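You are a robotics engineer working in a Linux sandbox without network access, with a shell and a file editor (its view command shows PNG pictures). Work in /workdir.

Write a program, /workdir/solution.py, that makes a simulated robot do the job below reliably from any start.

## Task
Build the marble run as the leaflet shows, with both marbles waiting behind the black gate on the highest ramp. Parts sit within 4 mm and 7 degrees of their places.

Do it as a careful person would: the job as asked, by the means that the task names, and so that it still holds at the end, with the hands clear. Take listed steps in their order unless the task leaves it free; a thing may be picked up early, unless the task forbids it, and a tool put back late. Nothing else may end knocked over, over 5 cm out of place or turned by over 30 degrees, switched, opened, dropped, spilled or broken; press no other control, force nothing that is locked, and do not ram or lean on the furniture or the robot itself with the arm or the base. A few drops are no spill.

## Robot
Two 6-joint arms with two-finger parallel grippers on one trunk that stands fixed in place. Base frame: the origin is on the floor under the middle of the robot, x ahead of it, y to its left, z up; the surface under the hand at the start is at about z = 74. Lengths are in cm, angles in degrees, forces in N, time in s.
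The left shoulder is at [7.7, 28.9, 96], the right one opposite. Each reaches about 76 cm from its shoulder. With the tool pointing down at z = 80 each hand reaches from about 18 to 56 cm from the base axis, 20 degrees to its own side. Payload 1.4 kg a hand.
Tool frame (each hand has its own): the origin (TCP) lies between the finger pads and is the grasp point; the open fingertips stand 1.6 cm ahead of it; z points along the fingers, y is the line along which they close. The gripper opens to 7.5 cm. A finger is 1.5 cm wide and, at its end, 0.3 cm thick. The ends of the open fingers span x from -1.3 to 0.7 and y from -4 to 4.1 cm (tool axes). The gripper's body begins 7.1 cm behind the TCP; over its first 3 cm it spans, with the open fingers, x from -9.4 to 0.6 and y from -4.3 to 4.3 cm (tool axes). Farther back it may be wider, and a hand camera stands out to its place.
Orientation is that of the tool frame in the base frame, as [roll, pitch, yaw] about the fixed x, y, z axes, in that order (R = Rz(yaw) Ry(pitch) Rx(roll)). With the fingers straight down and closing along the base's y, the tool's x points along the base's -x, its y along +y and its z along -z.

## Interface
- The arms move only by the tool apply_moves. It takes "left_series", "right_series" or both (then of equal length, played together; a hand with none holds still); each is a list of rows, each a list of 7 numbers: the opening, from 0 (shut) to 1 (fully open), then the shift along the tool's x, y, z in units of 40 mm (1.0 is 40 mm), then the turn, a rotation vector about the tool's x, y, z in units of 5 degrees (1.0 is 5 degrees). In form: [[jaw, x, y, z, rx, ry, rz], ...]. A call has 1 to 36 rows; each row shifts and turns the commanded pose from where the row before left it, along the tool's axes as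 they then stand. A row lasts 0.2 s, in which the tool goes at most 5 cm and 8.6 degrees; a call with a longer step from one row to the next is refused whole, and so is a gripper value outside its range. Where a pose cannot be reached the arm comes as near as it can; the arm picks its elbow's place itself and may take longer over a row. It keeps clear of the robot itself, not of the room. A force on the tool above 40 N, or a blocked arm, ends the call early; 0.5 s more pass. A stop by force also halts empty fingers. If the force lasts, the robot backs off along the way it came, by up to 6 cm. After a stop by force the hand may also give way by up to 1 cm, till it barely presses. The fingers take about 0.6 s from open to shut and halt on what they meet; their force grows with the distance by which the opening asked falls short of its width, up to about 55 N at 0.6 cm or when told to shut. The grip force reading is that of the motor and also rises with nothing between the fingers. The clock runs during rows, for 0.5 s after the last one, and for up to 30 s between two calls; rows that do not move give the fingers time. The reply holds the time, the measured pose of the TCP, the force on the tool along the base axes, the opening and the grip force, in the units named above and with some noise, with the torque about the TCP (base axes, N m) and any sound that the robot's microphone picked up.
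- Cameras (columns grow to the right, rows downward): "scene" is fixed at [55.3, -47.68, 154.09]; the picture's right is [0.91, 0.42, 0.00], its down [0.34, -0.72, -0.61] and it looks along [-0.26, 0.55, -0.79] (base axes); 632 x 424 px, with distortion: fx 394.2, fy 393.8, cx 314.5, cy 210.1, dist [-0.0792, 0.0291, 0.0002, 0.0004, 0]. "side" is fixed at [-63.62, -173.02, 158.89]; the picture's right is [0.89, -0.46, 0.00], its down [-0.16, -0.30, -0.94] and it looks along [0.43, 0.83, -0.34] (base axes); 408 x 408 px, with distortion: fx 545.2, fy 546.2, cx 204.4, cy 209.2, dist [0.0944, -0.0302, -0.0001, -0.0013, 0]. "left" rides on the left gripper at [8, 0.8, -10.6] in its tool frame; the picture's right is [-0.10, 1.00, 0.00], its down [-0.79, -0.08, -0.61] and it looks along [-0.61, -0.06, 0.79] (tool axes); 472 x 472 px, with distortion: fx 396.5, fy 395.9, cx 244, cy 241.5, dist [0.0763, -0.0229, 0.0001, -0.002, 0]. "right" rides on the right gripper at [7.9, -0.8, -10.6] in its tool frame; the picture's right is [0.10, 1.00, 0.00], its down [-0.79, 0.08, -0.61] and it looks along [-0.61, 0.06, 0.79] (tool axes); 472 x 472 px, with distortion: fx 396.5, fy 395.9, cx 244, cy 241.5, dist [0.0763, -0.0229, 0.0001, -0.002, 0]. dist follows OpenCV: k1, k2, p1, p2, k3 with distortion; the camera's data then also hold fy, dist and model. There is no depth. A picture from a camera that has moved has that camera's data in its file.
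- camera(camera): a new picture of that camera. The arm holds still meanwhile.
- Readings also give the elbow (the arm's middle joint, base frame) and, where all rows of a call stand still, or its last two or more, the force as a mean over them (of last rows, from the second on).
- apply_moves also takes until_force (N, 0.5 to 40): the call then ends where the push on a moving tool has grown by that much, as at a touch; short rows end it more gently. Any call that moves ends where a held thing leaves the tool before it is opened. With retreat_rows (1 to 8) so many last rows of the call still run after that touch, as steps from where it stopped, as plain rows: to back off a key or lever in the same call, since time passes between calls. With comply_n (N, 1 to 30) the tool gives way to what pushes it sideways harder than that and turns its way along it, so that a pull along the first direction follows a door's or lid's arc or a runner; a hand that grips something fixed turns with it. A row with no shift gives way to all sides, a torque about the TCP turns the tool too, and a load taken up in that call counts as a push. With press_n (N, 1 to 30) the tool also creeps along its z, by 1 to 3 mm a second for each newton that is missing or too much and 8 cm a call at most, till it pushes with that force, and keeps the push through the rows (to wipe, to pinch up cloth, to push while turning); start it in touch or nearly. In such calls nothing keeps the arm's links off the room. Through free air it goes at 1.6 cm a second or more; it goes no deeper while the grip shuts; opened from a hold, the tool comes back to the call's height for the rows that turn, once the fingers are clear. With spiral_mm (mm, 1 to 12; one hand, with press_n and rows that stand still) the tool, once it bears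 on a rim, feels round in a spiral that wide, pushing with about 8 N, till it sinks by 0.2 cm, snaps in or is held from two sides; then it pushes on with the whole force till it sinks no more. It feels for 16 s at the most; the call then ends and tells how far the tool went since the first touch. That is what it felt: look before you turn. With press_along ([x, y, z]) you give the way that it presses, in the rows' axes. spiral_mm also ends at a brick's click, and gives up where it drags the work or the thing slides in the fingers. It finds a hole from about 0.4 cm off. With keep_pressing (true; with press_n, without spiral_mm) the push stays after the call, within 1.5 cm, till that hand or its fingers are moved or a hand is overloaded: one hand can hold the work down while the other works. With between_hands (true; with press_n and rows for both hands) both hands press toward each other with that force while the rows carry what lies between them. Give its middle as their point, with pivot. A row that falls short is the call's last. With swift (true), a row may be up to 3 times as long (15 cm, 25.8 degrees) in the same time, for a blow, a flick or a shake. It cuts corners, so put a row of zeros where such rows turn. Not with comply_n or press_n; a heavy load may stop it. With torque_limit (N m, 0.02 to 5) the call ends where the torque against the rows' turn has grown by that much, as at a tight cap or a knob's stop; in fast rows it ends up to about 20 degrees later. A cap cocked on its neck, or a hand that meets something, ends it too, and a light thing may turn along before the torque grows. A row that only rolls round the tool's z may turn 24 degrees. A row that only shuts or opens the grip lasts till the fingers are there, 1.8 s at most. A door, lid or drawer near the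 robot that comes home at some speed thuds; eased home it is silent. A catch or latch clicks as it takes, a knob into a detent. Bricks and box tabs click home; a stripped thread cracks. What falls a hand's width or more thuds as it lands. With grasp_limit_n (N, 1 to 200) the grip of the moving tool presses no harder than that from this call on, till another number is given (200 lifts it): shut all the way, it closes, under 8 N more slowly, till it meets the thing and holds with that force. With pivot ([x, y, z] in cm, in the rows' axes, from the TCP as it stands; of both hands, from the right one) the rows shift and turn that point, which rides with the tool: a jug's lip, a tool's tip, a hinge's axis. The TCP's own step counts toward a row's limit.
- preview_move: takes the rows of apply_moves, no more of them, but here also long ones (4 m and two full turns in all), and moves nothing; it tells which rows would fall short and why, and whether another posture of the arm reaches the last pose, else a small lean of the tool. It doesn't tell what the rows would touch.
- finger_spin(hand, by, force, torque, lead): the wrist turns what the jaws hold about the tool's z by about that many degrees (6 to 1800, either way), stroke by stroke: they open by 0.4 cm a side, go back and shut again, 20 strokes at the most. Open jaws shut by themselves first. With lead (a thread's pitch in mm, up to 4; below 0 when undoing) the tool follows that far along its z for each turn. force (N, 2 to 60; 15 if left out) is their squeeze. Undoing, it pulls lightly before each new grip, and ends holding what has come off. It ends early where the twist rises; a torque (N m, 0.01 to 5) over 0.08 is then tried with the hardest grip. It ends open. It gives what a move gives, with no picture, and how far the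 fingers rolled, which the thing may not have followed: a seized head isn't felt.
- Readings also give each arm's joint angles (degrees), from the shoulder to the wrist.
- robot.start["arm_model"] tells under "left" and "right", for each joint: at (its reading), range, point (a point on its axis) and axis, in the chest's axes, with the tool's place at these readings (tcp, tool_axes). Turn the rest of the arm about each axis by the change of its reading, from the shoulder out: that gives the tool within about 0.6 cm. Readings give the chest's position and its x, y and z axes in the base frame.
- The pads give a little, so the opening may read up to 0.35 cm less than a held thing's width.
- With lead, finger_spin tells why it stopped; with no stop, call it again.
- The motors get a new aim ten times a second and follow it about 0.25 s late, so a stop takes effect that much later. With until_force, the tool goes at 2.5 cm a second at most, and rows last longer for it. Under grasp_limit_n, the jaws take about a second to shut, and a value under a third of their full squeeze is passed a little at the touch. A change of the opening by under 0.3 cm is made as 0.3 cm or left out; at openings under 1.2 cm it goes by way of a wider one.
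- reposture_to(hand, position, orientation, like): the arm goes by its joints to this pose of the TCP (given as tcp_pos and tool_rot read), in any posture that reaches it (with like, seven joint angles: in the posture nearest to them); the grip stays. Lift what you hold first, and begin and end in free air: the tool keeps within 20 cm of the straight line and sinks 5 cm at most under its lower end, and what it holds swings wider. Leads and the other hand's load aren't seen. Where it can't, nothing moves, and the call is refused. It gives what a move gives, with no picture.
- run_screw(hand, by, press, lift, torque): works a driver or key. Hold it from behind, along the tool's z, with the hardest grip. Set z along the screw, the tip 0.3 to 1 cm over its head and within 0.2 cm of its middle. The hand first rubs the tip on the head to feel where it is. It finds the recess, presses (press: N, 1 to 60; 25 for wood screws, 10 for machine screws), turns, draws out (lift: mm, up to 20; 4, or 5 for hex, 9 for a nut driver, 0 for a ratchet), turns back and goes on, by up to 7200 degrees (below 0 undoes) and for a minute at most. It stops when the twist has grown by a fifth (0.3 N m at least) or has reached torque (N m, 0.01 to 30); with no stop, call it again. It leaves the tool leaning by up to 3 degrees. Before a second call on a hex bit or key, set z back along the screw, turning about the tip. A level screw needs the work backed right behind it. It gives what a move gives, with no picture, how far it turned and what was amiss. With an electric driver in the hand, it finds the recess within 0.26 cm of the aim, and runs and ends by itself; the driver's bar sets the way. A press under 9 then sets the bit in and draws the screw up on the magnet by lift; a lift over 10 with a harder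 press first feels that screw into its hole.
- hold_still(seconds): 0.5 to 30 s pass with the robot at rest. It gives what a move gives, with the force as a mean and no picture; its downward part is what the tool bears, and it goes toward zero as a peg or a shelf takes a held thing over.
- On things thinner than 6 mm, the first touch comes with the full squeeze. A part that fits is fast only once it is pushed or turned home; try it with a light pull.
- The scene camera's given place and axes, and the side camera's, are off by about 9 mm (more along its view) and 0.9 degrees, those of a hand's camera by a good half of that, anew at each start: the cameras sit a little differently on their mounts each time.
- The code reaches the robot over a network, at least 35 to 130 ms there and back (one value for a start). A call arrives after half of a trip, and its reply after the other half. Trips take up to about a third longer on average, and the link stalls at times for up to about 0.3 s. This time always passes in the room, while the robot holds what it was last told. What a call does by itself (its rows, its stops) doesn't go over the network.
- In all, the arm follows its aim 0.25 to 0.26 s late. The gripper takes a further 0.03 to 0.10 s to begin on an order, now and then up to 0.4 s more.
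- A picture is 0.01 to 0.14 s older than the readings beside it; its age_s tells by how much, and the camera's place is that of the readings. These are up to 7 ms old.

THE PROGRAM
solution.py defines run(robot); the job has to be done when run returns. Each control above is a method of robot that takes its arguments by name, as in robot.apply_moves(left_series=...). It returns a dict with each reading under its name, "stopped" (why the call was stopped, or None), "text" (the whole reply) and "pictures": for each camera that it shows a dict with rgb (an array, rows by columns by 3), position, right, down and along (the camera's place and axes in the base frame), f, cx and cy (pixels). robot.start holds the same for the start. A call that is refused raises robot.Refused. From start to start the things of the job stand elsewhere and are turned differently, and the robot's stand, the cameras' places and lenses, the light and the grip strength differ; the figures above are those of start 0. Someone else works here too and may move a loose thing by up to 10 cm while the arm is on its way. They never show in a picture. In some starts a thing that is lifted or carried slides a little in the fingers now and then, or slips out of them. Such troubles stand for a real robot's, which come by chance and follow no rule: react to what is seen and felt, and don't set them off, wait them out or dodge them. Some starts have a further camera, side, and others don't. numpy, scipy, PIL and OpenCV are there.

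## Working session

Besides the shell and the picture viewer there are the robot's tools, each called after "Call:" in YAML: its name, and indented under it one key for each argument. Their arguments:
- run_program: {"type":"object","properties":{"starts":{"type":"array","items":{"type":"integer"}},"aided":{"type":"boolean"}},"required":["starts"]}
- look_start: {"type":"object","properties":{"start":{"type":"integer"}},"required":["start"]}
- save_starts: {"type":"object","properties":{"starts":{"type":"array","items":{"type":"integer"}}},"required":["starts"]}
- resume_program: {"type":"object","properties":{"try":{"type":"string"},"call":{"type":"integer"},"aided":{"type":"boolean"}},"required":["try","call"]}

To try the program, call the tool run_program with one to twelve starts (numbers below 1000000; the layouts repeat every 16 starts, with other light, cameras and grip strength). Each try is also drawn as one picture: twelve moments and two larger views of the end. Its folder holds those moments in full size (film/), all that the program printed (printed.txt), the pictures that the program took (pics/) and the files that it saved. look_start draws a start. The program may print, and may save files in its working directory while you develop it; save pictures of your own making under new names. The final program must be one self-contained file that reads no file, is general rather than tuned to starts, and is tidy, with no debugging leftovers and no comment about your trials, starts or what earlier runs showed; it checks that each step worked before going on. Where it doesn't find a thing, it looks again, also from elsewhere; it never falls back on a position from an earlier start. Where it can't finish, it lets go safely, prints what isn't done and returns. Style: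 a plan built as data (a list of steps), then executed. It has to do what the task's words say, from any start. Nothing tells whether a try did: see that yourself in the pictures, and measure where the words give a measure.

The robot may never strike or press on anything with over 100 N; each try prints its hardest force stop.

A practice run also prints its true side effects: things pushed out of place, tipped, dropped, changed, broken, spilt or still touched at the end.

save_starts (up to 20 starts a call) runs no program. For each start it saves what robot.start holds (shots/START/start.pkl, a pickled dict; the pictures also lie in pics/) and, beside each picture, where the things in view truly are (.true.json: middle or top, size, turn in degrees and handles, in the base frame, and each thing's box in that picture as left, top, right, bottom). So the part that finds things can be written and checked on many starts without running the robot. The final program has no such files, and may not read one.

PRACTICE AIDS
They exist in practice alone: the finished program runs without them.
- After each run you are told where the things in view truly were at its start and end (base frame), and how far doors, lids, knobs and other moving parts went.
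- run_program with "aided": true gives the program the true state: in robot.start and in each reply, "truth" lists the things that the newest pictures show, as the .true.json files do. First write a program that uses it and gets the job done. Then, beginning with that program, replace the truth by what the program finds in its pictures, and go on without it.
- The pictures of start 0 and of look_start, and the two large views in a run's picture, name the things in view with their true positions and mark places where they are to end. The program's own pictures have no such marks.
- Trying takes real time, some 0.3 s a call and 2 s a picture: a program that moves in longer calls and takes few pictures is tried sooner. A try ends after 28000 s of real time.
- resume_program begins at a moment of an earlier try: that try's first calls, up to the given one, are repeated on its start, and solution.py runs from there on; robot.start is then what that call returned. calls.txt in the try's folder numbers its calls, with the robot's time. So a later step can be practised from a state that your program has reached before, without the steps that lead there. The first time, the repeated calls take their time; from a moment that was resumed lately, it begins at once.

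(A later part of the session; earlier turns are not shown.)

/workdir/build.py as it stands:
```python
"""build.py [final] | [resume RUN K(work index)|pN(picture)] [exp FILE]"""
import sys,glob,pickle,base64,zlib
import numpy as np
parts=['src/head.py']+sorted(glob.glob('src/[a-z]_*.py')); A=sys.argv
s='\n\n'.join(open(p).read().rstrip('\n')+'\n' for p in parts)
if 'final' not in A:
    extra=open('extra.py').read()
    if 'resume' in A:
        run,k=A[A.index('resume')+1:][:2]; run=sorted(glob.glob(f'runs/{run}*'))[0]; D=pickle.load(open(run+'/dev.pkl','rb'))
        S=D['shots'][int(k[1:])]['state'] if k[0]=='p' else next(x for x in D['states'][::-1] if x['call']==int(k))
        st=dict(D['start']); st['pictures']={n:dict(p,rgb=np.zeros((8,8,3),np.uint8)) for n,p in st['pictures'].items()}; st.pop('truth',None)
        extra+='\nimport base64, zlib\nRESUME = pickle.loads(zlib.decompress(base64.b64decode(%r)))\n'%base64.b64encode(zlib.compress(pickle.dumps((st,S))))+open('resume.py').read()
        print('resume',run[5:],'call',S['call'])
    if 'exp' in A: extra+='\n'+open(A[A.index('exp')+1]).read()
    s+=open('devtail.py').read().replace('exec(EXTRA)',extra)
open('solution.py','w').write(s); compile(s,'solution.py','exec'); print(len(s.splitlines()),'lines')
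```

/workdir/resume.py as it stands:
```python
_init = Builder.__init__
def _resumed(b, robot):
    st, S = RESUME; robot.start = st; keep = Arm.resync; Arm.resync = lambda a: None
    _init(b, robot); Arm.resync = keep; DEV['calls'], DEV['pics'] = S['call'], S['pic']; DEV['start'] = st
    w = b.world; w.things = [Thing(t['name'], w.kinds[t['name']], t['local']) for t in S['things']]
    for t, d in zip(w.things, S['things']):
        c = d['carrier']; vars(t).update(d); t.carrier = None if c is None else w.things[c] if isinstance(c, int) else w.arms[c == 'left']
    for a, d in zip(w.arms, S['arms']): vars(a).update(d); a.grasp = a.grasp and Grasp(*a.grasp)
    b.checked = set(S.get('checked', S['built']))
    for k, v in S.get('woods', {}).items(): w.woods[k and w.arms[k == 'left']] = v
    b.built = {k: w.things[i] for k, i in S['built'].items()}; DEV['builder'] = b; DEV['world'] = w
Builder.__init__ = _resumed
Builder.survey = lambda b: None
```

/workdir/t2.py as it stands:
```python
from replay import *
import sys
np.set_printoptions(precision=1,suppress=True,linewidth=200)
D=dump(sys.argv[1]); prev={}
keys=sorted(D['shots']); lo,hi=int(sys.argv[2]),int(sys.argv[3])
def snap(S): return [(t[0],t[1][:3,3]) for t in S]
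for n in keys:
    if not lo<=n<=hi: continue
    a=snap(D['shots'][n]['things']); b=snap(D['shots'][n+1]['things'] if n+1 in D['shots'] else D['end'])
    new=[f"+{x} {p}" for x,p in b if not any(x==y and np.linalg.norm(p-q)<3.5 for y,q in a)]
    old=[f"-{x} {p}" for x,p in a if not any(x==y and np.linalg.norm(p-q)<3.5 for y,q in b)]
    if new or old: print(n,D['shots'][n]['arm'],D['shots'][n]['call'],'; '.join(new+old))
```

Call:
run_program:
  starts: [192094,725777,208045,938767,403426,70819,326617,374219,859887,322536]

```text
start 192094: the program ran to its end; ended at 1209 s after 597 calls; force stops 0; side effects: none; picture: runs/061_start192094/film.png
truly, at the start (base frame, cm): marble run base middle [47.4, 8.7, 75.5], turned -37.0 degrees; catch cup middle [41.8, -15.8, 76.3], turned -101.0 degrees; red post middle [55.1, -17.8, 83.2], turned -101.0 degrees; wooden ramp middle [35.9, 35.4, 78.4], turned -85.0 degrees; yellow post middle [53.7, -25.2, 81.4], turned -101.0 degrees; wooden ramp middle [42.3, 36.0, 78.4], turned -85.0 degrees; green post middle [49.3, -16.7, 79.6], turned -101.0 degrees; wooden ramp middle [48.6, 36.6, 78.4], turned -85.0 degrees; blue post middle [47.8, -24.0, 77.8], turned -101.0 degrees; wooden ramp middle [66.3, 40.2, 75.5], turned -87.0 degrees; start gate middle [40.3, -23.6, 76.7], turned -101.0 degrees; glass marble middle [36.7, -10.8, 76.1], turned -38.0 degrees; glass marble middle [34.6, -22.5, 76.1], turned 53.0 degrees; ramp board middle [44.6, 36.2, 75.6], turned -85.0 degrees; post board middle [43.6, -19.7, 75.1], turned -101.0 degrees
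truly, at the end (base frame, cm): marble run base middle [47.4, 8.7, 75.5], turned -37.0 degrees; catch cup middle [56.3, 10.3, 78.0], turned -48.0 degrees; red post middle [51.9, 12.9, 82.9], turned -37.0 degrees; wooden ramp middle [52.3, 12.5, 92.4], turned 143.0 degrees; yellow post middle [43.3, 13.1, 81.1], turned -37.0 degrees; wooden ramp middle [43.6, 13.6, 88.8], turned -127.0 degrees; green post middle [43.0, 4.5, 79.3], turned -37.0 degrees; wooden ramp middle [42.6, 4.9, 85.2], turned -37.0 degrees; blue post middle [51.6, 4.3, 77.5], turned -37.0 degrees; wooden ramp middle [51.2, 3.8, 81.6], turned 53.0 degrees; start gate middle [49.6, 14.6, 93.4], turned -37.0 degrees; glass marble middle [52.7, 12.2, 93.3], turned -92.0 degrees; glass marble middle [50.7, 13.7, 93.0], turned -14.0 degrees
cup: the cup is not where it was
The marble run is built.
[597c 244p 177s] end, robot time 1209.2 MB 233

start 725777: the program ran to its end; ended at 1018 s after 516 calls; force stops 0; side effects: none; picture: runs/061_start725777/film.png
truly, at the start (base frame, cm): marble run base middle [38.0, 2.0, 75.5], turned 46.0 degrees; catch cup middle [35.7, -20.8, 76.3], turned -91.0 degrees; red post middle [49.2, -20.6, 83.2], turned -91.0 degrees; wooden ramp middle [32.4, 27.8, 78.4], turned -90.0 degrees; yellow post middle [49.0, -28.1, 81.4], turned -91.0 degrees; wooden ramp middle [38.8, 27.8, 78.4], turned -90.0 degrees; green post middle [43.2, -20.5, 79.6], turned -91.0 degrees; wooden ramp middle [45.2, 27.8, 78.4], turned -90.0 degrees; blue post middle [43.0, -28.0, 77.8], turned -91.0 degrees; wooden ramp middle [51.6, 27.8, 78.4], turned -90.0 degrees; start gate middle [35.5, -28.8, 76.7], turned -91.0 degrees; glass marble middle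 [27.6, -16.6, 76.1], turned 42.0 degrees; glass marble middle [28.2, -26.7, 76.3], turned -91.0 degrees; post board middle [38.1, -24.4, 75.1], turned -91.0 degrees; ramp board middle [41.2, 27.8, 75.6], turned -90.0 degrees
truly, at the end (base frame, cm): marble run base middle [38.0, 2.0, 75.5], turned 46.0 degrees; catch cup middle [37.4, 10.9, 78.0], turned 149.0 degrees; red post middle [34.4, 6.9, 82.9], turned -44.0 degrees; wooden ramp middle [43.3, 5.2, 81.6], turned 136.0 degrees; yellow post middle [33.1, -1.6, 81.1], turned 46.0 degrees; wooden ramp middle [41.2, -3.3, 85.2], turned 46.0 degrees; green post middle [41.6, -2.9, 79.3], turned -44.0 degrees; wooden ramp middle [32.7, -1.2, 88.8], turned -44.0 degrees; blue post middle [42.9, 5.7, 77.5], turned -44.0 degrees; wooden ramp middle [34.8, 7.3, 92.4], turned -134.0 degrees; start gate middle [32.4, 4.8, 93.4], turned 46.0 degrees; glass marble middle [35.2, 7.6, 93.3], turned 80.0 degrees; glass marble middle [33.4, 5.9, 93.0], turned 45.0 degrees
cup: the cup is not where it was
The marble run is built.
[516c 198p 129s] end, robot time 1017.5 MB 221

start 208045: the program ran to its end; ended at 1009 s after 476 calls; force stops 0; side effects: none; picture: runs/061_start208045/film.png
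truly, at the start (base frame, cm): marble run base middle [39.9, -3.1, 75.5], turned -92.0 degrees; catch cup middle [36.0, -32.4, 76.3], turned -90.0 degrees; red post middle [49.5, -31.9, 83.2], turned -90.0 degrees; wooden ramp middle [28.9, 21.3, 78.4], turned -93.0 degrees; yellow post middle [49.6, -39.4, 81.4], turned -90.0 degrees; wooden ramp middle [35.3, 21.1, 78.4], turned -93.0 degrees; green post middle [43.5, -31.9, 79.6], turned -90.0 degrees; wooden ramp middle [41.7, 20.8, 78.4], turned -93.0 degrees; blue post middle [43.6, -39.4, 77.8], turned -90.0 degrees; wooden ramp middle [49.6, 24.1, 78.1], turned 73.0 degrees; start gate middle [36.1, -40.4, 76.7], turned -90.0 degrees; glass marble middle [28.3, -19.3, 75.2], turned -36.0 degrees; glass marble middle [28.8, -38.5, 76.3], turned -90.0 degrees; ramp board middle [37.7, 21.0, 75.6], turned -93.0 degrees; post board middle [38.6, -35.9, 75.1], turned -90.0 degrees; marble run leaflet middle [73.2, -8.7, 87.3], turned -78.0 degrees
truly, at the end (base frame, cm): marble run base middle [39.9, -3.1, 75.5], turned -92.0 degrees; catch cup middle [46.2, -9.3, 78.0], turned -165.0 degrees; red post middle [45.8, -4.3, 82.9], turned -93.0 degrees; wooden ramp middle [33.9, -1.3, 85.2], turned -92.0 degrees; yellow post middle [41.1, 2.9, 81.1], turned -2.0 degrees; wooden ramp middle [41.7, 2.8, 88.8], turned 179.0 degrees; green post middle [33.9, -1.9, 79.3], turned -92.0 degrees; wooden ramp middle [45.8, -4.9, 92.4], turned 87.0 degrees; blue post middle [38.7, -9.1, 77.5], turned -92.0 degrees; wooden ramp middle [38.1, -9.1, 81.6], turned -2.0 degrees; start gate middle [46.1, -1.4, 93.4], turned 87.0 degrees; glass marble middle [46.1, -5.4, 93.3], turned -53.0 degrees; glass marble middle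 [45.8, -2.9, 93.0], turned -104.0 degrees
cup: the cup is not where it was
The marble run is built.
[476c 186p 127s] end, robot time 1008.5 MB 260

start 938767: the program ran to its end; ended at 1143 s after 539 calls; force stops 0; side effects: none; picture: runs/061_start938767/film.png
truly, at the start (base frame, cm): marble run base middle [46.5, -4.5, 75.5], turned -81.0 degrees; catch cup middle [42.0, -28.5, 76.3], turned 104.0 degrees; red post middle [56.3, -27.6, 83.2], turned -92.0 degrees; wooden ramp middle [33.8, 20.8, 78.4], turned -77.0 degrees; yellow post middle [56.1, -35.1, 81.4], turned -92.0 degrees; wooden ramp middle [40.1, 22.2, 78.4], turned -77.0 degrees; green post middle [50.3, -27.4, 79.6], turned -92.0 degrees; wooden ramp middle [46.3, 23.6, 78.4], turned -77.0 degrees; blue post middle [50.1, -34.9, 77.8], turned -92.0 degrees; wooden ramp middle [52.6, 25.0, 78.4], turned -77.0 degrees; start gate middle [42.5, -35.6, 76.7], turned -92.0 degrees; glass marble middle [45.6, -20.1, 75.2], turned 151.0 degrees; glass marble middle [35.3, -33.4, 76.3], turned -92.0 degrees; ramp board middle [42.4, 22.7, 75.6], turned -77.0 degrees; post board middle [45.2, -31.2, 75.1], turned -92.0 degrees; marble run leaflet middle [72.1, 2.1, 87.3], turned -88.0 degrees
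truly, at the end (base frame, cm): marble run base middle [46.6, -4.5, 75.5], turned -81.0 degrees; catch cup middle [54.1, -9.3, 78.0], turned 102.0 degrees; red post middle [52.6, -4.5, 82.9], turned -81.0 degrees; wooden ramp middle [52.7, -5.1, 92.4], turned 99.0 degrees; yellow post middle [46.6, 1.6, 81.1], turned -81.0 degrees; wooden ramp middle [47.2, 1.7, 88.8], turned -171.0 degrees; green post middle [40.5, -4.5, 79.3], turned -81.0 degrees; wooden ramp middle [40.4, -3.9, 85.2], turned -81.0 degrees; blue post middle [46.6, -10.6, 77.5], turned -81.0 degrees; wooden ramp middle [46.0, -10.7, 81.6], turned 9.0 degrees; start gate middle [52.2, -1.7, 93.4], turned -81.0 degrees; glass marble middle [53.1, -5.5, 93.3], turned 122.0 degrees; glass marble middle [52.7, -3.1, 93.0], turned 114.0 degrees
The marble run is built.
[539c 206p 126s] end, robot time 1142.9 MB 229

start 403426: the program ran to its end; ended at 1153 s after 595 calls; force stops 0; side effects: none; picture: runs/061_start403426/film.png
truly, at the start (base frame, cm): marble run base middle [44.0, 4.0, 75.5], turned 153.0 degrees; catch cup middle [41.0, -21.9, 76.3], turned -90.0 degrees; red post middle [54.5, -21.4, 83.2], turned -90.0 degrees; wooden ramp middle [34.5, 29.4, 78.4], turned -93.0 degrees; yellow post middle [54.6, -28.9, 81.4], turned -90.0 degrees; wooden ramp middle [40.8, 29.1, 78.4], turned -93.0 degrees; green post middle [48.5, -21.4, 79.6], turned -90.0 degrees; wooden ramp middle [47.2, 28.7, 78.4], turned -93.0 degrees; blue post middle [48.6, -28.9, 77.8], turned -90.0 degrees; wooden ramp middle [53.6, 28.4, 78.4], turned -93.0 degrees; start gate middle [41.1, -29.9, 76.7], turned -90.0 degrees; glass marble middle [29.3, -14.4, 75.2], turned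 56.0 degrees; glass marble middle [33.8, -27.9, 76.3], turned -90.0 degrees; ramp board middle [43.2, 29.0, 75.6], turned -93.0 degrees; post board middle [43.6, -25.4, 75.1], turned -90.0 degrees
truly, at the end (base frame, cm): marble run base middle [44.0, 4.0, 75.5], turned 153.0 degrees; catch cup middle [35.6, 0.8, 78.0], turned -161.0 degrees; red post middle [40.4, -0.9, 82.9], turned -117.0 degrees; wooden ramp middle [39.4, 8.2, 81.6], turned -117.0 degrees; yellow post middle [48.9, 0.4, 81.1], turned -27.0 degrees; wooden ramp middle [48.2, 8.6, 85.2], turned 153.0 degrees; green post middle [47.6, 8.9, 79.3], turned -27.0 degrees; wooden ramp middle [48.6, -0.2, 88.8], turned 63.0 degrees; blue post middle [39.1, 7.6, 77.5], turned -117.0 degrees; wooden ramp middle [39.8, -0.6, 92.4], turned -27.0 degrees; start gate middle [42.9, -2.2, 93.4], turned -27.0 degrees; glass marble middle [39.5, -0.3, 93.3], turned 31.0 degrees; glass marble middle [41.6, -1.5, 93.0], turned 161.0 degrees
red post: the red post was not gripped as meant
The marble run is built.
[595c 226p 157s] end, robot time 1152.8 MB 257

start 70819: the program ran to its end; ended at 1445 s after 843 calls; force stops 0; side effects: none; picture: runs/061_start70819/film.png
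truly, at the start (base frame, cm): marble run base middle [55.9, 5.6, 75.5], turned 66.0 degrees; catch cup middle [46.4, -21.9, 76.3], turned -89.0 degrees; red post middle [59.9, -21.2, 83.2], turned -89.0 degrees; wooden ramp middle [38.3, 30.0, 78.4], turned -88.0 degrees; yellow post middle [60.0, -28.7, 81.4], turned -89.0 degrees; wooden ramp middle [44.7, 30.3, 78.4], turned -88.0 degrees; green post middle [53.9, -21.3, 79.6], turned -89.0 degrees; wooden ramp middle [51.1, 30.6, 78.4], turned -88.0 degrees; blue post middle [54.0, -28.8, 77.8], turned -89.0 degrees; wooden ramp middle [57.5, 30.8, 78.4], turned -88.0 degrees; start gate middle [46.6, -29.9, 76.7], turned -89.0 degrees; glass marble middle [44.4, -13.9, 75.2], turned -144.0 degrees; glass marble middle [39.2, -28.0, 76.3], turned -89.0 degrees; ramp board middle [47.1, 30.4, 75.6], turned -88.0 degrees; post board middle [49.0, -25.4, 75.1], turned -89.0 degrees
truly, at the end (base frame, cm): marble run base middle [55.9, 5.6, 75.5], turned 66.0 degrees; catch cup middle [52.4, 13.9, 78.0], turned -66.0 degrees; red post middle [50.9, 9.0, 82.9], turned -24.0 degrees; wooden ramp middle [52.0, 0.8, 88.8], turned -24.0 degrees; yellow post middle [52.5, 0.6, 81.1], turned -24.0 degrees; wooden ramp middle [60.7, 1.7, 85.2], turned 66.0 degrees; green post middle [61.0, 2.3, 79.3], turned -24.0 degrees; wooden ramp middle [59.8, 10.4, 81.6], turned 156.0 degrees; blue post middle [59.3, 10.7, 77.5], turned 66.0 degrees; wooden ramp middle [51.1, 9.6, 92.4], turned -114.0 degrees; start gate middle [49.6, 6.4, 93.4], turned -114.0 degrees; glass marble middle [51.5, 9.9, 93.3], turned -146.0 degrees; glass marble middle [50.2, 7.8, 93.0], turned -38.0 degrees
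blue post: no direct way to bring a blue post to its place
The marble run is built.
[843c 348p 211s] end, robot time 1445.2 MB 281

start 326617: the program ran to its end; ended at 944 s after 427 calls; force stops 0; side effects: none; picture: runs/061_start326617/film.png
truly, at the start (base frame, cm): marble run base middle [36.2, 4.3, 75.5], turned -38.0 degrees; catch cup middle [31.8, -21.7, 76.3], turned -100.0 degrees; red post middle [45.2, -23.5, 83.2], turned -100.0 degrees; wooden ramp middle [26.4, 30.3, 78.4], turned -87.0 degrees; yellow post middle [43.9, -30.9, 81.4], turned -100.0 degrees; wooden ramp middle [32.7, 30.6, 78.4], turned -87.0 degrees; green post middle [39.3, -22.5, 79.6], turned -100.0 degrees; wooden ramp middle [39.1, 30.9, 78.4], turned -87.0 degrees; blue post middle [37.0, -26.4, 77.8], turned 15.0 degrees; wooden ramp middle [45.5, 31.2, 78.4], turned -87.0 degrees; start gate middle [30.4, -29.6, 76.7], turned -100.0 degrees; glass marble middle [25.5, -17.4, 76.1], turned -2.0 degrees; glass marble middle [23.5, -26.3, 76.3], turned -100.0 degrees; ramp board middle [35.1, 30.7, 75.6], turned -87.0 degrees; post board middle [33.6, -25.6, 75.1], turned -100.0 degrees; marble run leaflet middle [70.1, 1.3, 87.3], turned -78.0 degrees
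truly, at the end (base frame, cm): marble run base middle [36.2, 4.3, 75.5], turned -38.0 degrees; catch cup middle [45.0, 5.8, 78.0], turned -48.0 degrees; red post middle [40.7, 8.4, 82.9], turned -38.0 degrees; wooden ramp middle [41.1, 8.0, 92.4], turned 142.0 degrees; yellow post middle [32.1, 8.7, 81.1], turned 52.0 degrees; wooden ramp middle [32.4, 9.2, 88.8], turned -128.0 degrees; green post middle [31.7, 0.1, 79.3], turned -38.0 degrees; wooden ramp middle [31.2, 0.5, 85.2], turned -38.0 degrees; blue post middle [40.3, -0.2, 77.5], turned 52.0 degrees; wooden ramp middle [40.0, -0.7, 81.6], turned 52.0 degrees; start gate middle [38.4, 10.2, 93.4], turned -38.0 degrees; glass marble middle [41.4, 7.7, 93.3], turned -174.0 degrees; glass marble middle [39.4, 9.0, 93.0], turned 119.0 degrees
The marble run is built.
[427c 155p 127s] end, robot time 943.5 MB 263

start 374219: the program ran to its end; ended at 1269 s after 529 calls; force stops 0; side effects: none; picture: runs/061_start374219/film.png
truly, at the start (base frame, cm): marble run base middle [42.7, -5.1, 75.5], turned -109.0 degrees; catch cup middle [35.7, -30.5, 76.3], turned -92.0 degrees; red post middle [49.2, -30.6, 83.2], turned -92.0 degrees; wooden ramp middle [27.4, 20.4, 78.4], turned -99.0 degrees; yellow post middle [48.8, -38.1, 81.4], turned -92.0 degrees; wooden ramp middle [33.8, 19.5, 78.4], turned -99.0 degrees; green post middle [43.2, -30.3, 79.6], turned -92.0 degrees; wooden ramp middle [40.1, 18.5, 78.4], turned -99.0 degrees; blue post middle [42.2, -34.4, 77.8], turned 161.0 degrees; wooden ramp middle [46.4, 17.5, 78.4], turned -99.0 degrees; start gate middle [35.3, -38.5, 76.7], turned -92.0 degrees; glass marble middle [25.9, -19.7, 75.2], turned -76.0 degrees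; glass marble middle [28.1, -36.2, 76.3], turned -92.0 degrees; ramp board middle [36.1, 19.1, 75.6], turned -99.0 degrees; post board middle [38.0, -34.1, 75.1], turned -92.0 degrees
truly, at the end (base frame, cm): marble run base middle [42.7, -5.1, 75.5], turned -109.0 degrees; catch cup middle [47.0, -12.9, 78.0], turned -69.0 degrees; red post middle [48.1, -7.9, 82.9], turned -19.0 degrees; wooden ramp middle [39.3, -10.2, 81.6], turned -19.0 degrees; yellow post middle [45.5, 0.3, 81.1], turned -18.0 degrees; wooden ramp middle [37.5, -1.6, 85.2], turned -109.0 degrees; green post middle [37.3, -2.2, 79.3], turned -109.0 degrees; wooden ramp middle [46.1, 0.1, 88.8], turned 162.0 degrees; blue post middle [39.8, -10.4, 77.5], turned -19.0 degrees; wooden ramp middle [47.9, -8.5, 92.4], turned 71.0 degrees; start gate middle [49.0, -5.2, 93.4], turned 71.0 degrees; glass marble middle [47.7, -8.9, 93.3], turned 14.0 degrees; glass marble middle [48.6, -6.7, 93.0], turned 75.0 degrees
ramp on the yellow post: the base is not where it was
ramp on the yellow post: the base is not where it was
The marble run is built.
[529c 194p 194s] end, robot time 1269.2 MB 259

start 859887: the program ran to its end; ended at 1092 s after 499 calls; force stops 0; side effects: none; picture: runs/061_start859887/film.png
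truly, at the start (base frame, cm): marble run base middle [46.5, -4.5, 75.5], turned -81.0 degrees; catch cup middle [42.0, -28.5, 76.3], turned 104.0 degrees; red post middle [56.3, -27.6, 83.2], turned -92.0 degrees; wooden ramp middle [33.9, 20.7, 78.4], turned -77.0 degrees; yellow post middle [56.1, -35.1, 81.4], turned -92.0 degrees; wooden ramp middle [40.1, 22.2, 78.4], turned -77.0 degrees; green post middle [50.3, -27.4, 79.6], turned -92.0 degrees; wooden ramp middle [46.3, 23.6, 78.4], turned -77.0 degrees; blue post middle [50.1, -34.9, 77.8], turned -92.0 degrees; wooden ramp middle [52.6, 25.0, 78.4], turned -77.0 degrees; start gate middle [42.5, -35.7, 76.7], turned -92.0 degrees; glass marble middle [45.6, -20.1, 75.2], turned 151.0 degrees; glass marble middle [35.3, -33.4, 76.3], turned -92.0 degrees; post board middle [45.2, -31.2, 75.1], turned -92.0 degrees; ramp board middle [42.4, 22.7, 75.6], turned -77.0 degrees
truly, at the end (base frame, cm): marble run base middle [46.5, -4.5, 75.5], turned -81.0 degrees; catch cup middle [54.1, -9.3, 78.0], turned -96.0 degrees; red post middle [52.6, -4.5, 82.9], turned -81.0 degrees; wooden ramp middle [52.7, -5.1, 92.4], turned 99.0 degrees; yellow post middle [46.6, 1.6, 81.1], turned -81.0 degrees; wooden ramp middle [47.2, 1.7, 88.8], turned -171.0 degrees; green post middle [40.5, -4.5, 79.3], turned -81.0 degrees; wooden ramp middle [40.4, -3.9, 85.2], turned -81.0 degrees; blue post middle [46.5, -10.6, 77.5], turned -81.0 degrees; wooden ramp middle [45.9, -10.7, 81.6], turned 9.0 degrees; start gate middle [52.2, -1.7, 93.4], turned -81.0 degrees; glass marble middle [53.1, -5.5, 93.3], turned 166.0 degrees; glass marble middle [52.1, -3.2, 93.0], turned 111.0 degrees
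The marble run is built.
[499c 185p 127s] end, robot time 1091.8 MB 215

start 322536: the program ran to its end; ended at 919 s after 427 calls; force stops 0; side effects: none; picture: runs/061_start322536/film.png
truly, at the start (base frame, cm): marble run base middle [41.9, 6.5, 75.5], turned 164.0 degrees; catch cup middle [42.0, -21.5, 76.3], turned -90.0 degrees; red post middle [55.5, -21.0, 83.2], turned -90.0 degrees; wooden ramp middle [34.4, 29.3, 78.4], turned -91.0 degrees; yellow post middle [55.5, -28.5, 81.4], turned -90.0 degrees; wooden ramp middle [40.8, 29.2, 78.4], turned -91.0 degrees; green post middle [49.5, -21.0, 79.6], turned -90.0 degrees; wooden ramp middle [47.2, 29.1, 78.4], turned -91.0 degrees; blue post middle [46.3, -30.8, 77.8], turned 119.0 degrees; wooden ramp middle [53.6, 29.0, 78.4], turned -91.0 degrees; start gate middle [42.0, -29.5, 76.7], turned -90.0 degrees; glass marble middle [35.4, -11.7, 75.2], turned 10.0 degrees; glass marble middle [34.7, -27.5, 76.3], turned -90.0 degrees; ramp board middle [43.2, 29.2, 75.6], turned -91.0 degrees; post board middle [44.5, -25.0, 75.1], turned -90.0 degrees
truly, at the end (base frame, cm): marble run base middle [41.9, 6.5, 75.5], turned 164.0 degrees; catch cup middle [34.3, 1.9, 78.0], turned -165.0 degrees; red post middle [39.3, 1.0, 82.9], turned -106.0 degrees; wooden ramp middle [36.6, 9.7, 81.6], turned -106.0 degrees; yellow post middle [47.4, 3.9, 81.1], turned -16.0 degrees; wooden ramp middle [45.1, 11.8, 85.2], turned 164.0 degrees; green post middle [44.5, 12.0, 79.3], turned -16.0 degrees; wooden ramp middle [47.2, 3.3, 88.8], turned 74.0 degrees; blue post middle [36.4, 9.1, 77.5], turned -16.0 degrees; wooden ramp middle [38.7, 1.2, 92.4], turned -16.0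 degrees; start gate middle [42.0, 0.2, 93.4], turned -16.0 degrees; glass marble middle [38.3, 1.4, 93.3], turned 28.0 degrees; glass marble middle [40.7, 1.0, 93.0], turned 170.0 degrees
The marble run is built.
[427c 156p 112s] end, robot time 919.0 MB 199
```

```bash
cd /workdir; for s in 192094 725777 208045; do ./lg 061_start$s "WORK cup" | head -9 | cut -c1-150; python3 t2.py 061_start$s 0 22 | grep -o "^[0-9]* [a-zN]*\|[+-]cup \[[^]]*\]" | tr '\n' ' '; echo; done; ./lg 061_start374219 "WORK ramp on the yellow" | head -30 | cut -c1-170
```

```text
[43c 15p 31s] WORK cup
[52c 18p 75s] route cup [41.57 -15.77 76.35] ['take left 2.4 [-.4 . 2.1] [.5 . -.9]', 'put left 2.1 [-.4 . 2.1] [.5 . -.9]']
[54c 19p 75s] forget cup [41.67 -15.92 76.42]
[54c 19p 76s] TROUBLE the cup is not where it was
[58c 20p 78s] WORK cup
[58c 20p 79s] route cup [36.74 -17.51 76.36] ['take left 2.1 [-.4 . 2.1] [.5 . -.9]', 'put left 2.1 [-.4 . 2.1] [.5 . -.9]']
[61c 21p 79s] loose cup [36.8 -17.63 76.5] .66/166 [. -. . -. . .]
[63c 22p 80s] loose cup [36.82 -17.59 76.52] .62/165 [-. -. -. . -. -.]
[66c 22p 80s] grip left 0 5.73
1 None +cup [ 40.  -16.2  74.9] 8 right 15 left 18 left 19 left +cup [ 36.7 -17.6  75.1] -cup [ 41.6 -15.7  74.9] 22 left +cup [ 36.8 -17.5  78.8] -cup [ 36.8 -17.7  75.1] 
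[41c 15p 33s] WORK cup
[44c 16p 35s] route cup [34.53 -21.01 76.32] ['take right 1.4 [-.3 . 2.2] [.3 . -1.]', 'put right 1.4 [-.3 . 2.2] [.3 . -1.]']
[46c 17p 35s] forget cup [34.53 -21.01 76.32]
[46c 17p 35s] TROUBLE the cup is not where it was
[48c 18p 38s] WORK cup
[48c 18p 40s] route cup [32.89 -24.18 76.35] ['take right 1.0 [-.2 . 2.3] [. . -1.]', 'put right 1.9 [-.2 . 2.3] [. . -1.]']
[50c 19p 41s] loose cup [32.69 -24.31 76.25] .61/162 [-. -. . . -.06 -.02]
[52c 20p 41s] loose cup [32.63 -24.21 76.28] .61/163 [. -. . -.01 . .]
[54c 20p 41s] grip right 0 5.81
1 None +cup [ 33.4 -20.3  74.9] 7 None 8 right 15 left 17 right +cup [ 32.9 -24.3  74.9] -cup [ 34.5 -21.   74.9] 20 right +cup [ 32.3 -24.3  79.1] -cup [ 32.7 -24.3  74.9] 21 right +cup [36.5 10.9 80.2] -cup [ 32.3 -24.3  79.1] 
[42c 15p 34s] WORK cup
[47c 17p 41s] route cup [35.85 -32.76 76.31] ['take right 1.1 [-.2 . 2.3] [. . -1.]', 'put right 1.0 [-.2 . 2.3] [. . -1.]']
[50c 18p 42s] loose cup [35.84 -32.78 76.28] .69/163 [-. -.01 -.03 -.8 .13 -.]
[52c 19p 43s] forget cup [35.84 -32.78 76.28]
[52c 19p 43s] TROUBLE the cup is not where it was
[55c 20p 45s] WORK cup
[55c 20p 46s] route cup [33.18 -31.88 76.33] ['take right 1.4 [.2 . 2.3] [. . -1.]', 'put right 1.0 [.2 . 2.3] [. . -1.]']
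[57c 21p 47s] loose cup [32.99 -31.8 76.27] .74/162 [.02 . -.04 -.09 -.49 .]
[59c 22p 47s] loose cup [32.95 -31.76 76.34] .69/163 [-. -. -. .03 -.27 -.]
1 None +cup [ 35.4 -32.9  74.9] 8 right 15 left 22 right +cup [ 33.  -31.8  79.3] -cup [ 33.  -31.8  74.9] 
[277c 103p 133s] WORK ramp on the yellow post
[277c 103p 134s] route ramp [38.9 18.92 78.72] ['take left 1.7 [-4.4 . 4.3] [-.5 . -.9]', 'put left 1.5 [-4.4 . 4.3] [-.5 . -.9]']
[281c 104p 134s] loose ramp [39.01 18.97 78.34] .88/170 [-.08 -.3 .13 .31 .29 -.28]
[284c 105p 135s] loose ramp [38.91 18.95 78.37] .86/198 [.01 .02 -.02 .4 .19 -.09]
[286c 105p 135s] grip left 0 3.72
[288c 106p 135s] held by left .76/230 [.08 -.02 -.02 -.32 .13 -.25]
[288c 106p 135s] WORK ramp on the yellow post
[288c 106p 135s] route ramp [38.66 18.97 82.71] ['put left 1.4 [-4.4 -. 4.5] [-.5 . -.9]']
[297c 110p 137s] TROUBLE the base is not where it was
[299c 110p 137s] grip left 0 3.72
[302c 111p 138s] WORK ramp on the yellow post
[302c 111p 138s] route ramp [15.81 39.67 117.33] ['put left 2.2 [-4.4 -. 4.5] [-.5 . -.9]']
[308c 113p 140s] TROUBLE the base is not where it was
[310c 113p 140s] grip left 0 3.72
[311c 113p 140s] resync left
[314c 114p 140s] WORK ramp on the yellow post
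[314c 114p 154s] route ramp [15.79 39.79 117.3] ['pass right 4.1 [5. . 1.7] [-.9 . .5]', 'pass left 4.0 [1.9 . 3.5] [-.3 . -.9]', 'put left 1.0 [1.9 . 3.5] [-.3 . -.9]']
[317c 115p 155s] held by left .64/230 [. -.02 . -.29 -.01 -.2]
[319c 116p 155s] held by right .77/367 [-.17 .21 .2 -.49 -.43 .47]
[321c 117p 156s] held by right .76/354 [.02 .01 -.01 .09 .13 -.15]
[323c 117p 156s] grip right 0 3.74
[324c 117p 156s] grip left 7.1 7.12
[327c 118p 156s] held by right .73/309 [-.06 .02 . -.09 .16 .05]
[327c 118p 156s] WORK ramp on the yellow post
[327c 118p 157s] route ramp [32.67 -.07 105.98] ['pass left 4.1 [1.9 . 3.5] [-.3 . -.9]', 'put left 1.0 [1.9 . 3.5] [-.3 . -.9]']
[329c 119p 157s] held by right .70/309 [-.01 .01 .01 -.22 .02 -.01]
[331c 120p 157s] held by left .64/373 [.24 -.23 .15 -.51 -.53 -.72]
[333c 121p 158s] held by left .67/368 [-.12 .08 -.09 -.14 .12 .53]
[335c 121p 158s] grip left 0 3.76
[336c 121p 158s] grip right 7.1 7.14
```

```bash
cd /workdir && python3 view.py 061_start374219 4 1.0 108 109 110 113
```

```text
108; left; ramp 0.65/230; base+green+yello+cup+ramp+ramp+blue  0.77/46
109; left; ramp 0.66/230; base+green+yello+cup+ramp+ramp+blue  0.73/52
110; left; ramp 0.66/230; base+green+yello+cup+ramp+ramp+blue  0.27/50
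113; left; ramp 0.66/230; base+green+yello+cup+ramp+ramp+blue  0.32/60
```

View /workdir/tmp/m.png

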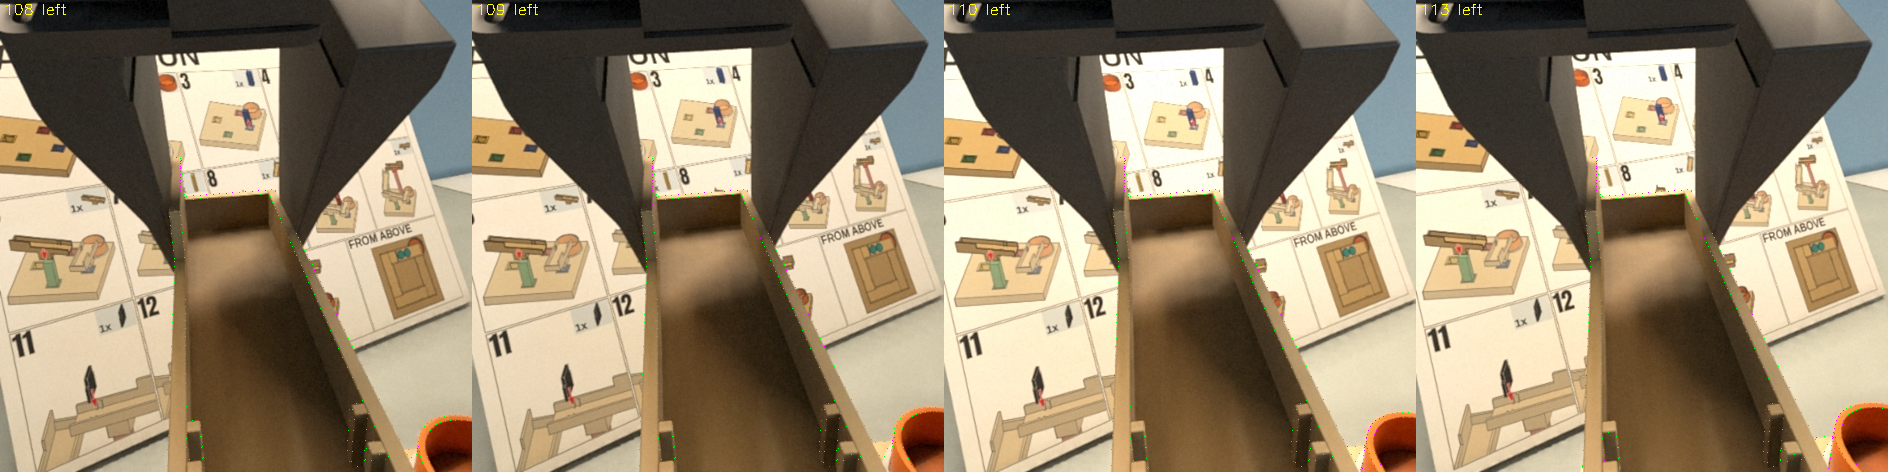

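```bash
cd /workdir && python3 build.py final && cp solution.py tmp/final_062.py && python3 -m py_compile solution.py && awk 'length>120' solution.py | wc -l; grep -nE "open\(|pickle|truth|import os|\.json|\.pkl|imwrite|TODO|debug|start [0-9]|layout|trial|earlier run" solution.py | head; grep -n "print(" solution.py; sed -n 1,32p solution.py
```

```text
2918 lines
0
1067:        print(trouble)
2326:                    print(trouble)
2740:                print(f'{to_do[0].label}: {trouble}')
2754:        print('Not done: ' + ', '.join(undone) if undone else 'The marble run is built.')
2917:        print(f'Giving up: {trouble}')
"""Builds the marble run as its leaflet shows, with both marbles waiting behind the gate.

The parts are found by fitting their shapes to the edges in the cameras' pictures. The arms are
calibrated on the base, and the steps of PLAN are then carried out, each steered and checked by
the hands' cameras. Lengths are in cm, angles in degrees, and poses are 4 x 4 matrices.
"""
import collections
import contextlib
import functools
import heapq
import itertools
import math
import re

import cv2
import numpy as np
from scipy import ndimage
from scipy.spatial import ConvexHull
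from scipy.spatial.transform import Rotation


# ---------------------------------------------------------------- geometry

EX, EY, EZ = np.eye(3)


def unit(v):
    v = np.asarray(v, float)
    return v / np.maximum(np.linalg.norm(v, axis=-1, keepdims=True), 1e-12)


def dot(a, b):
```

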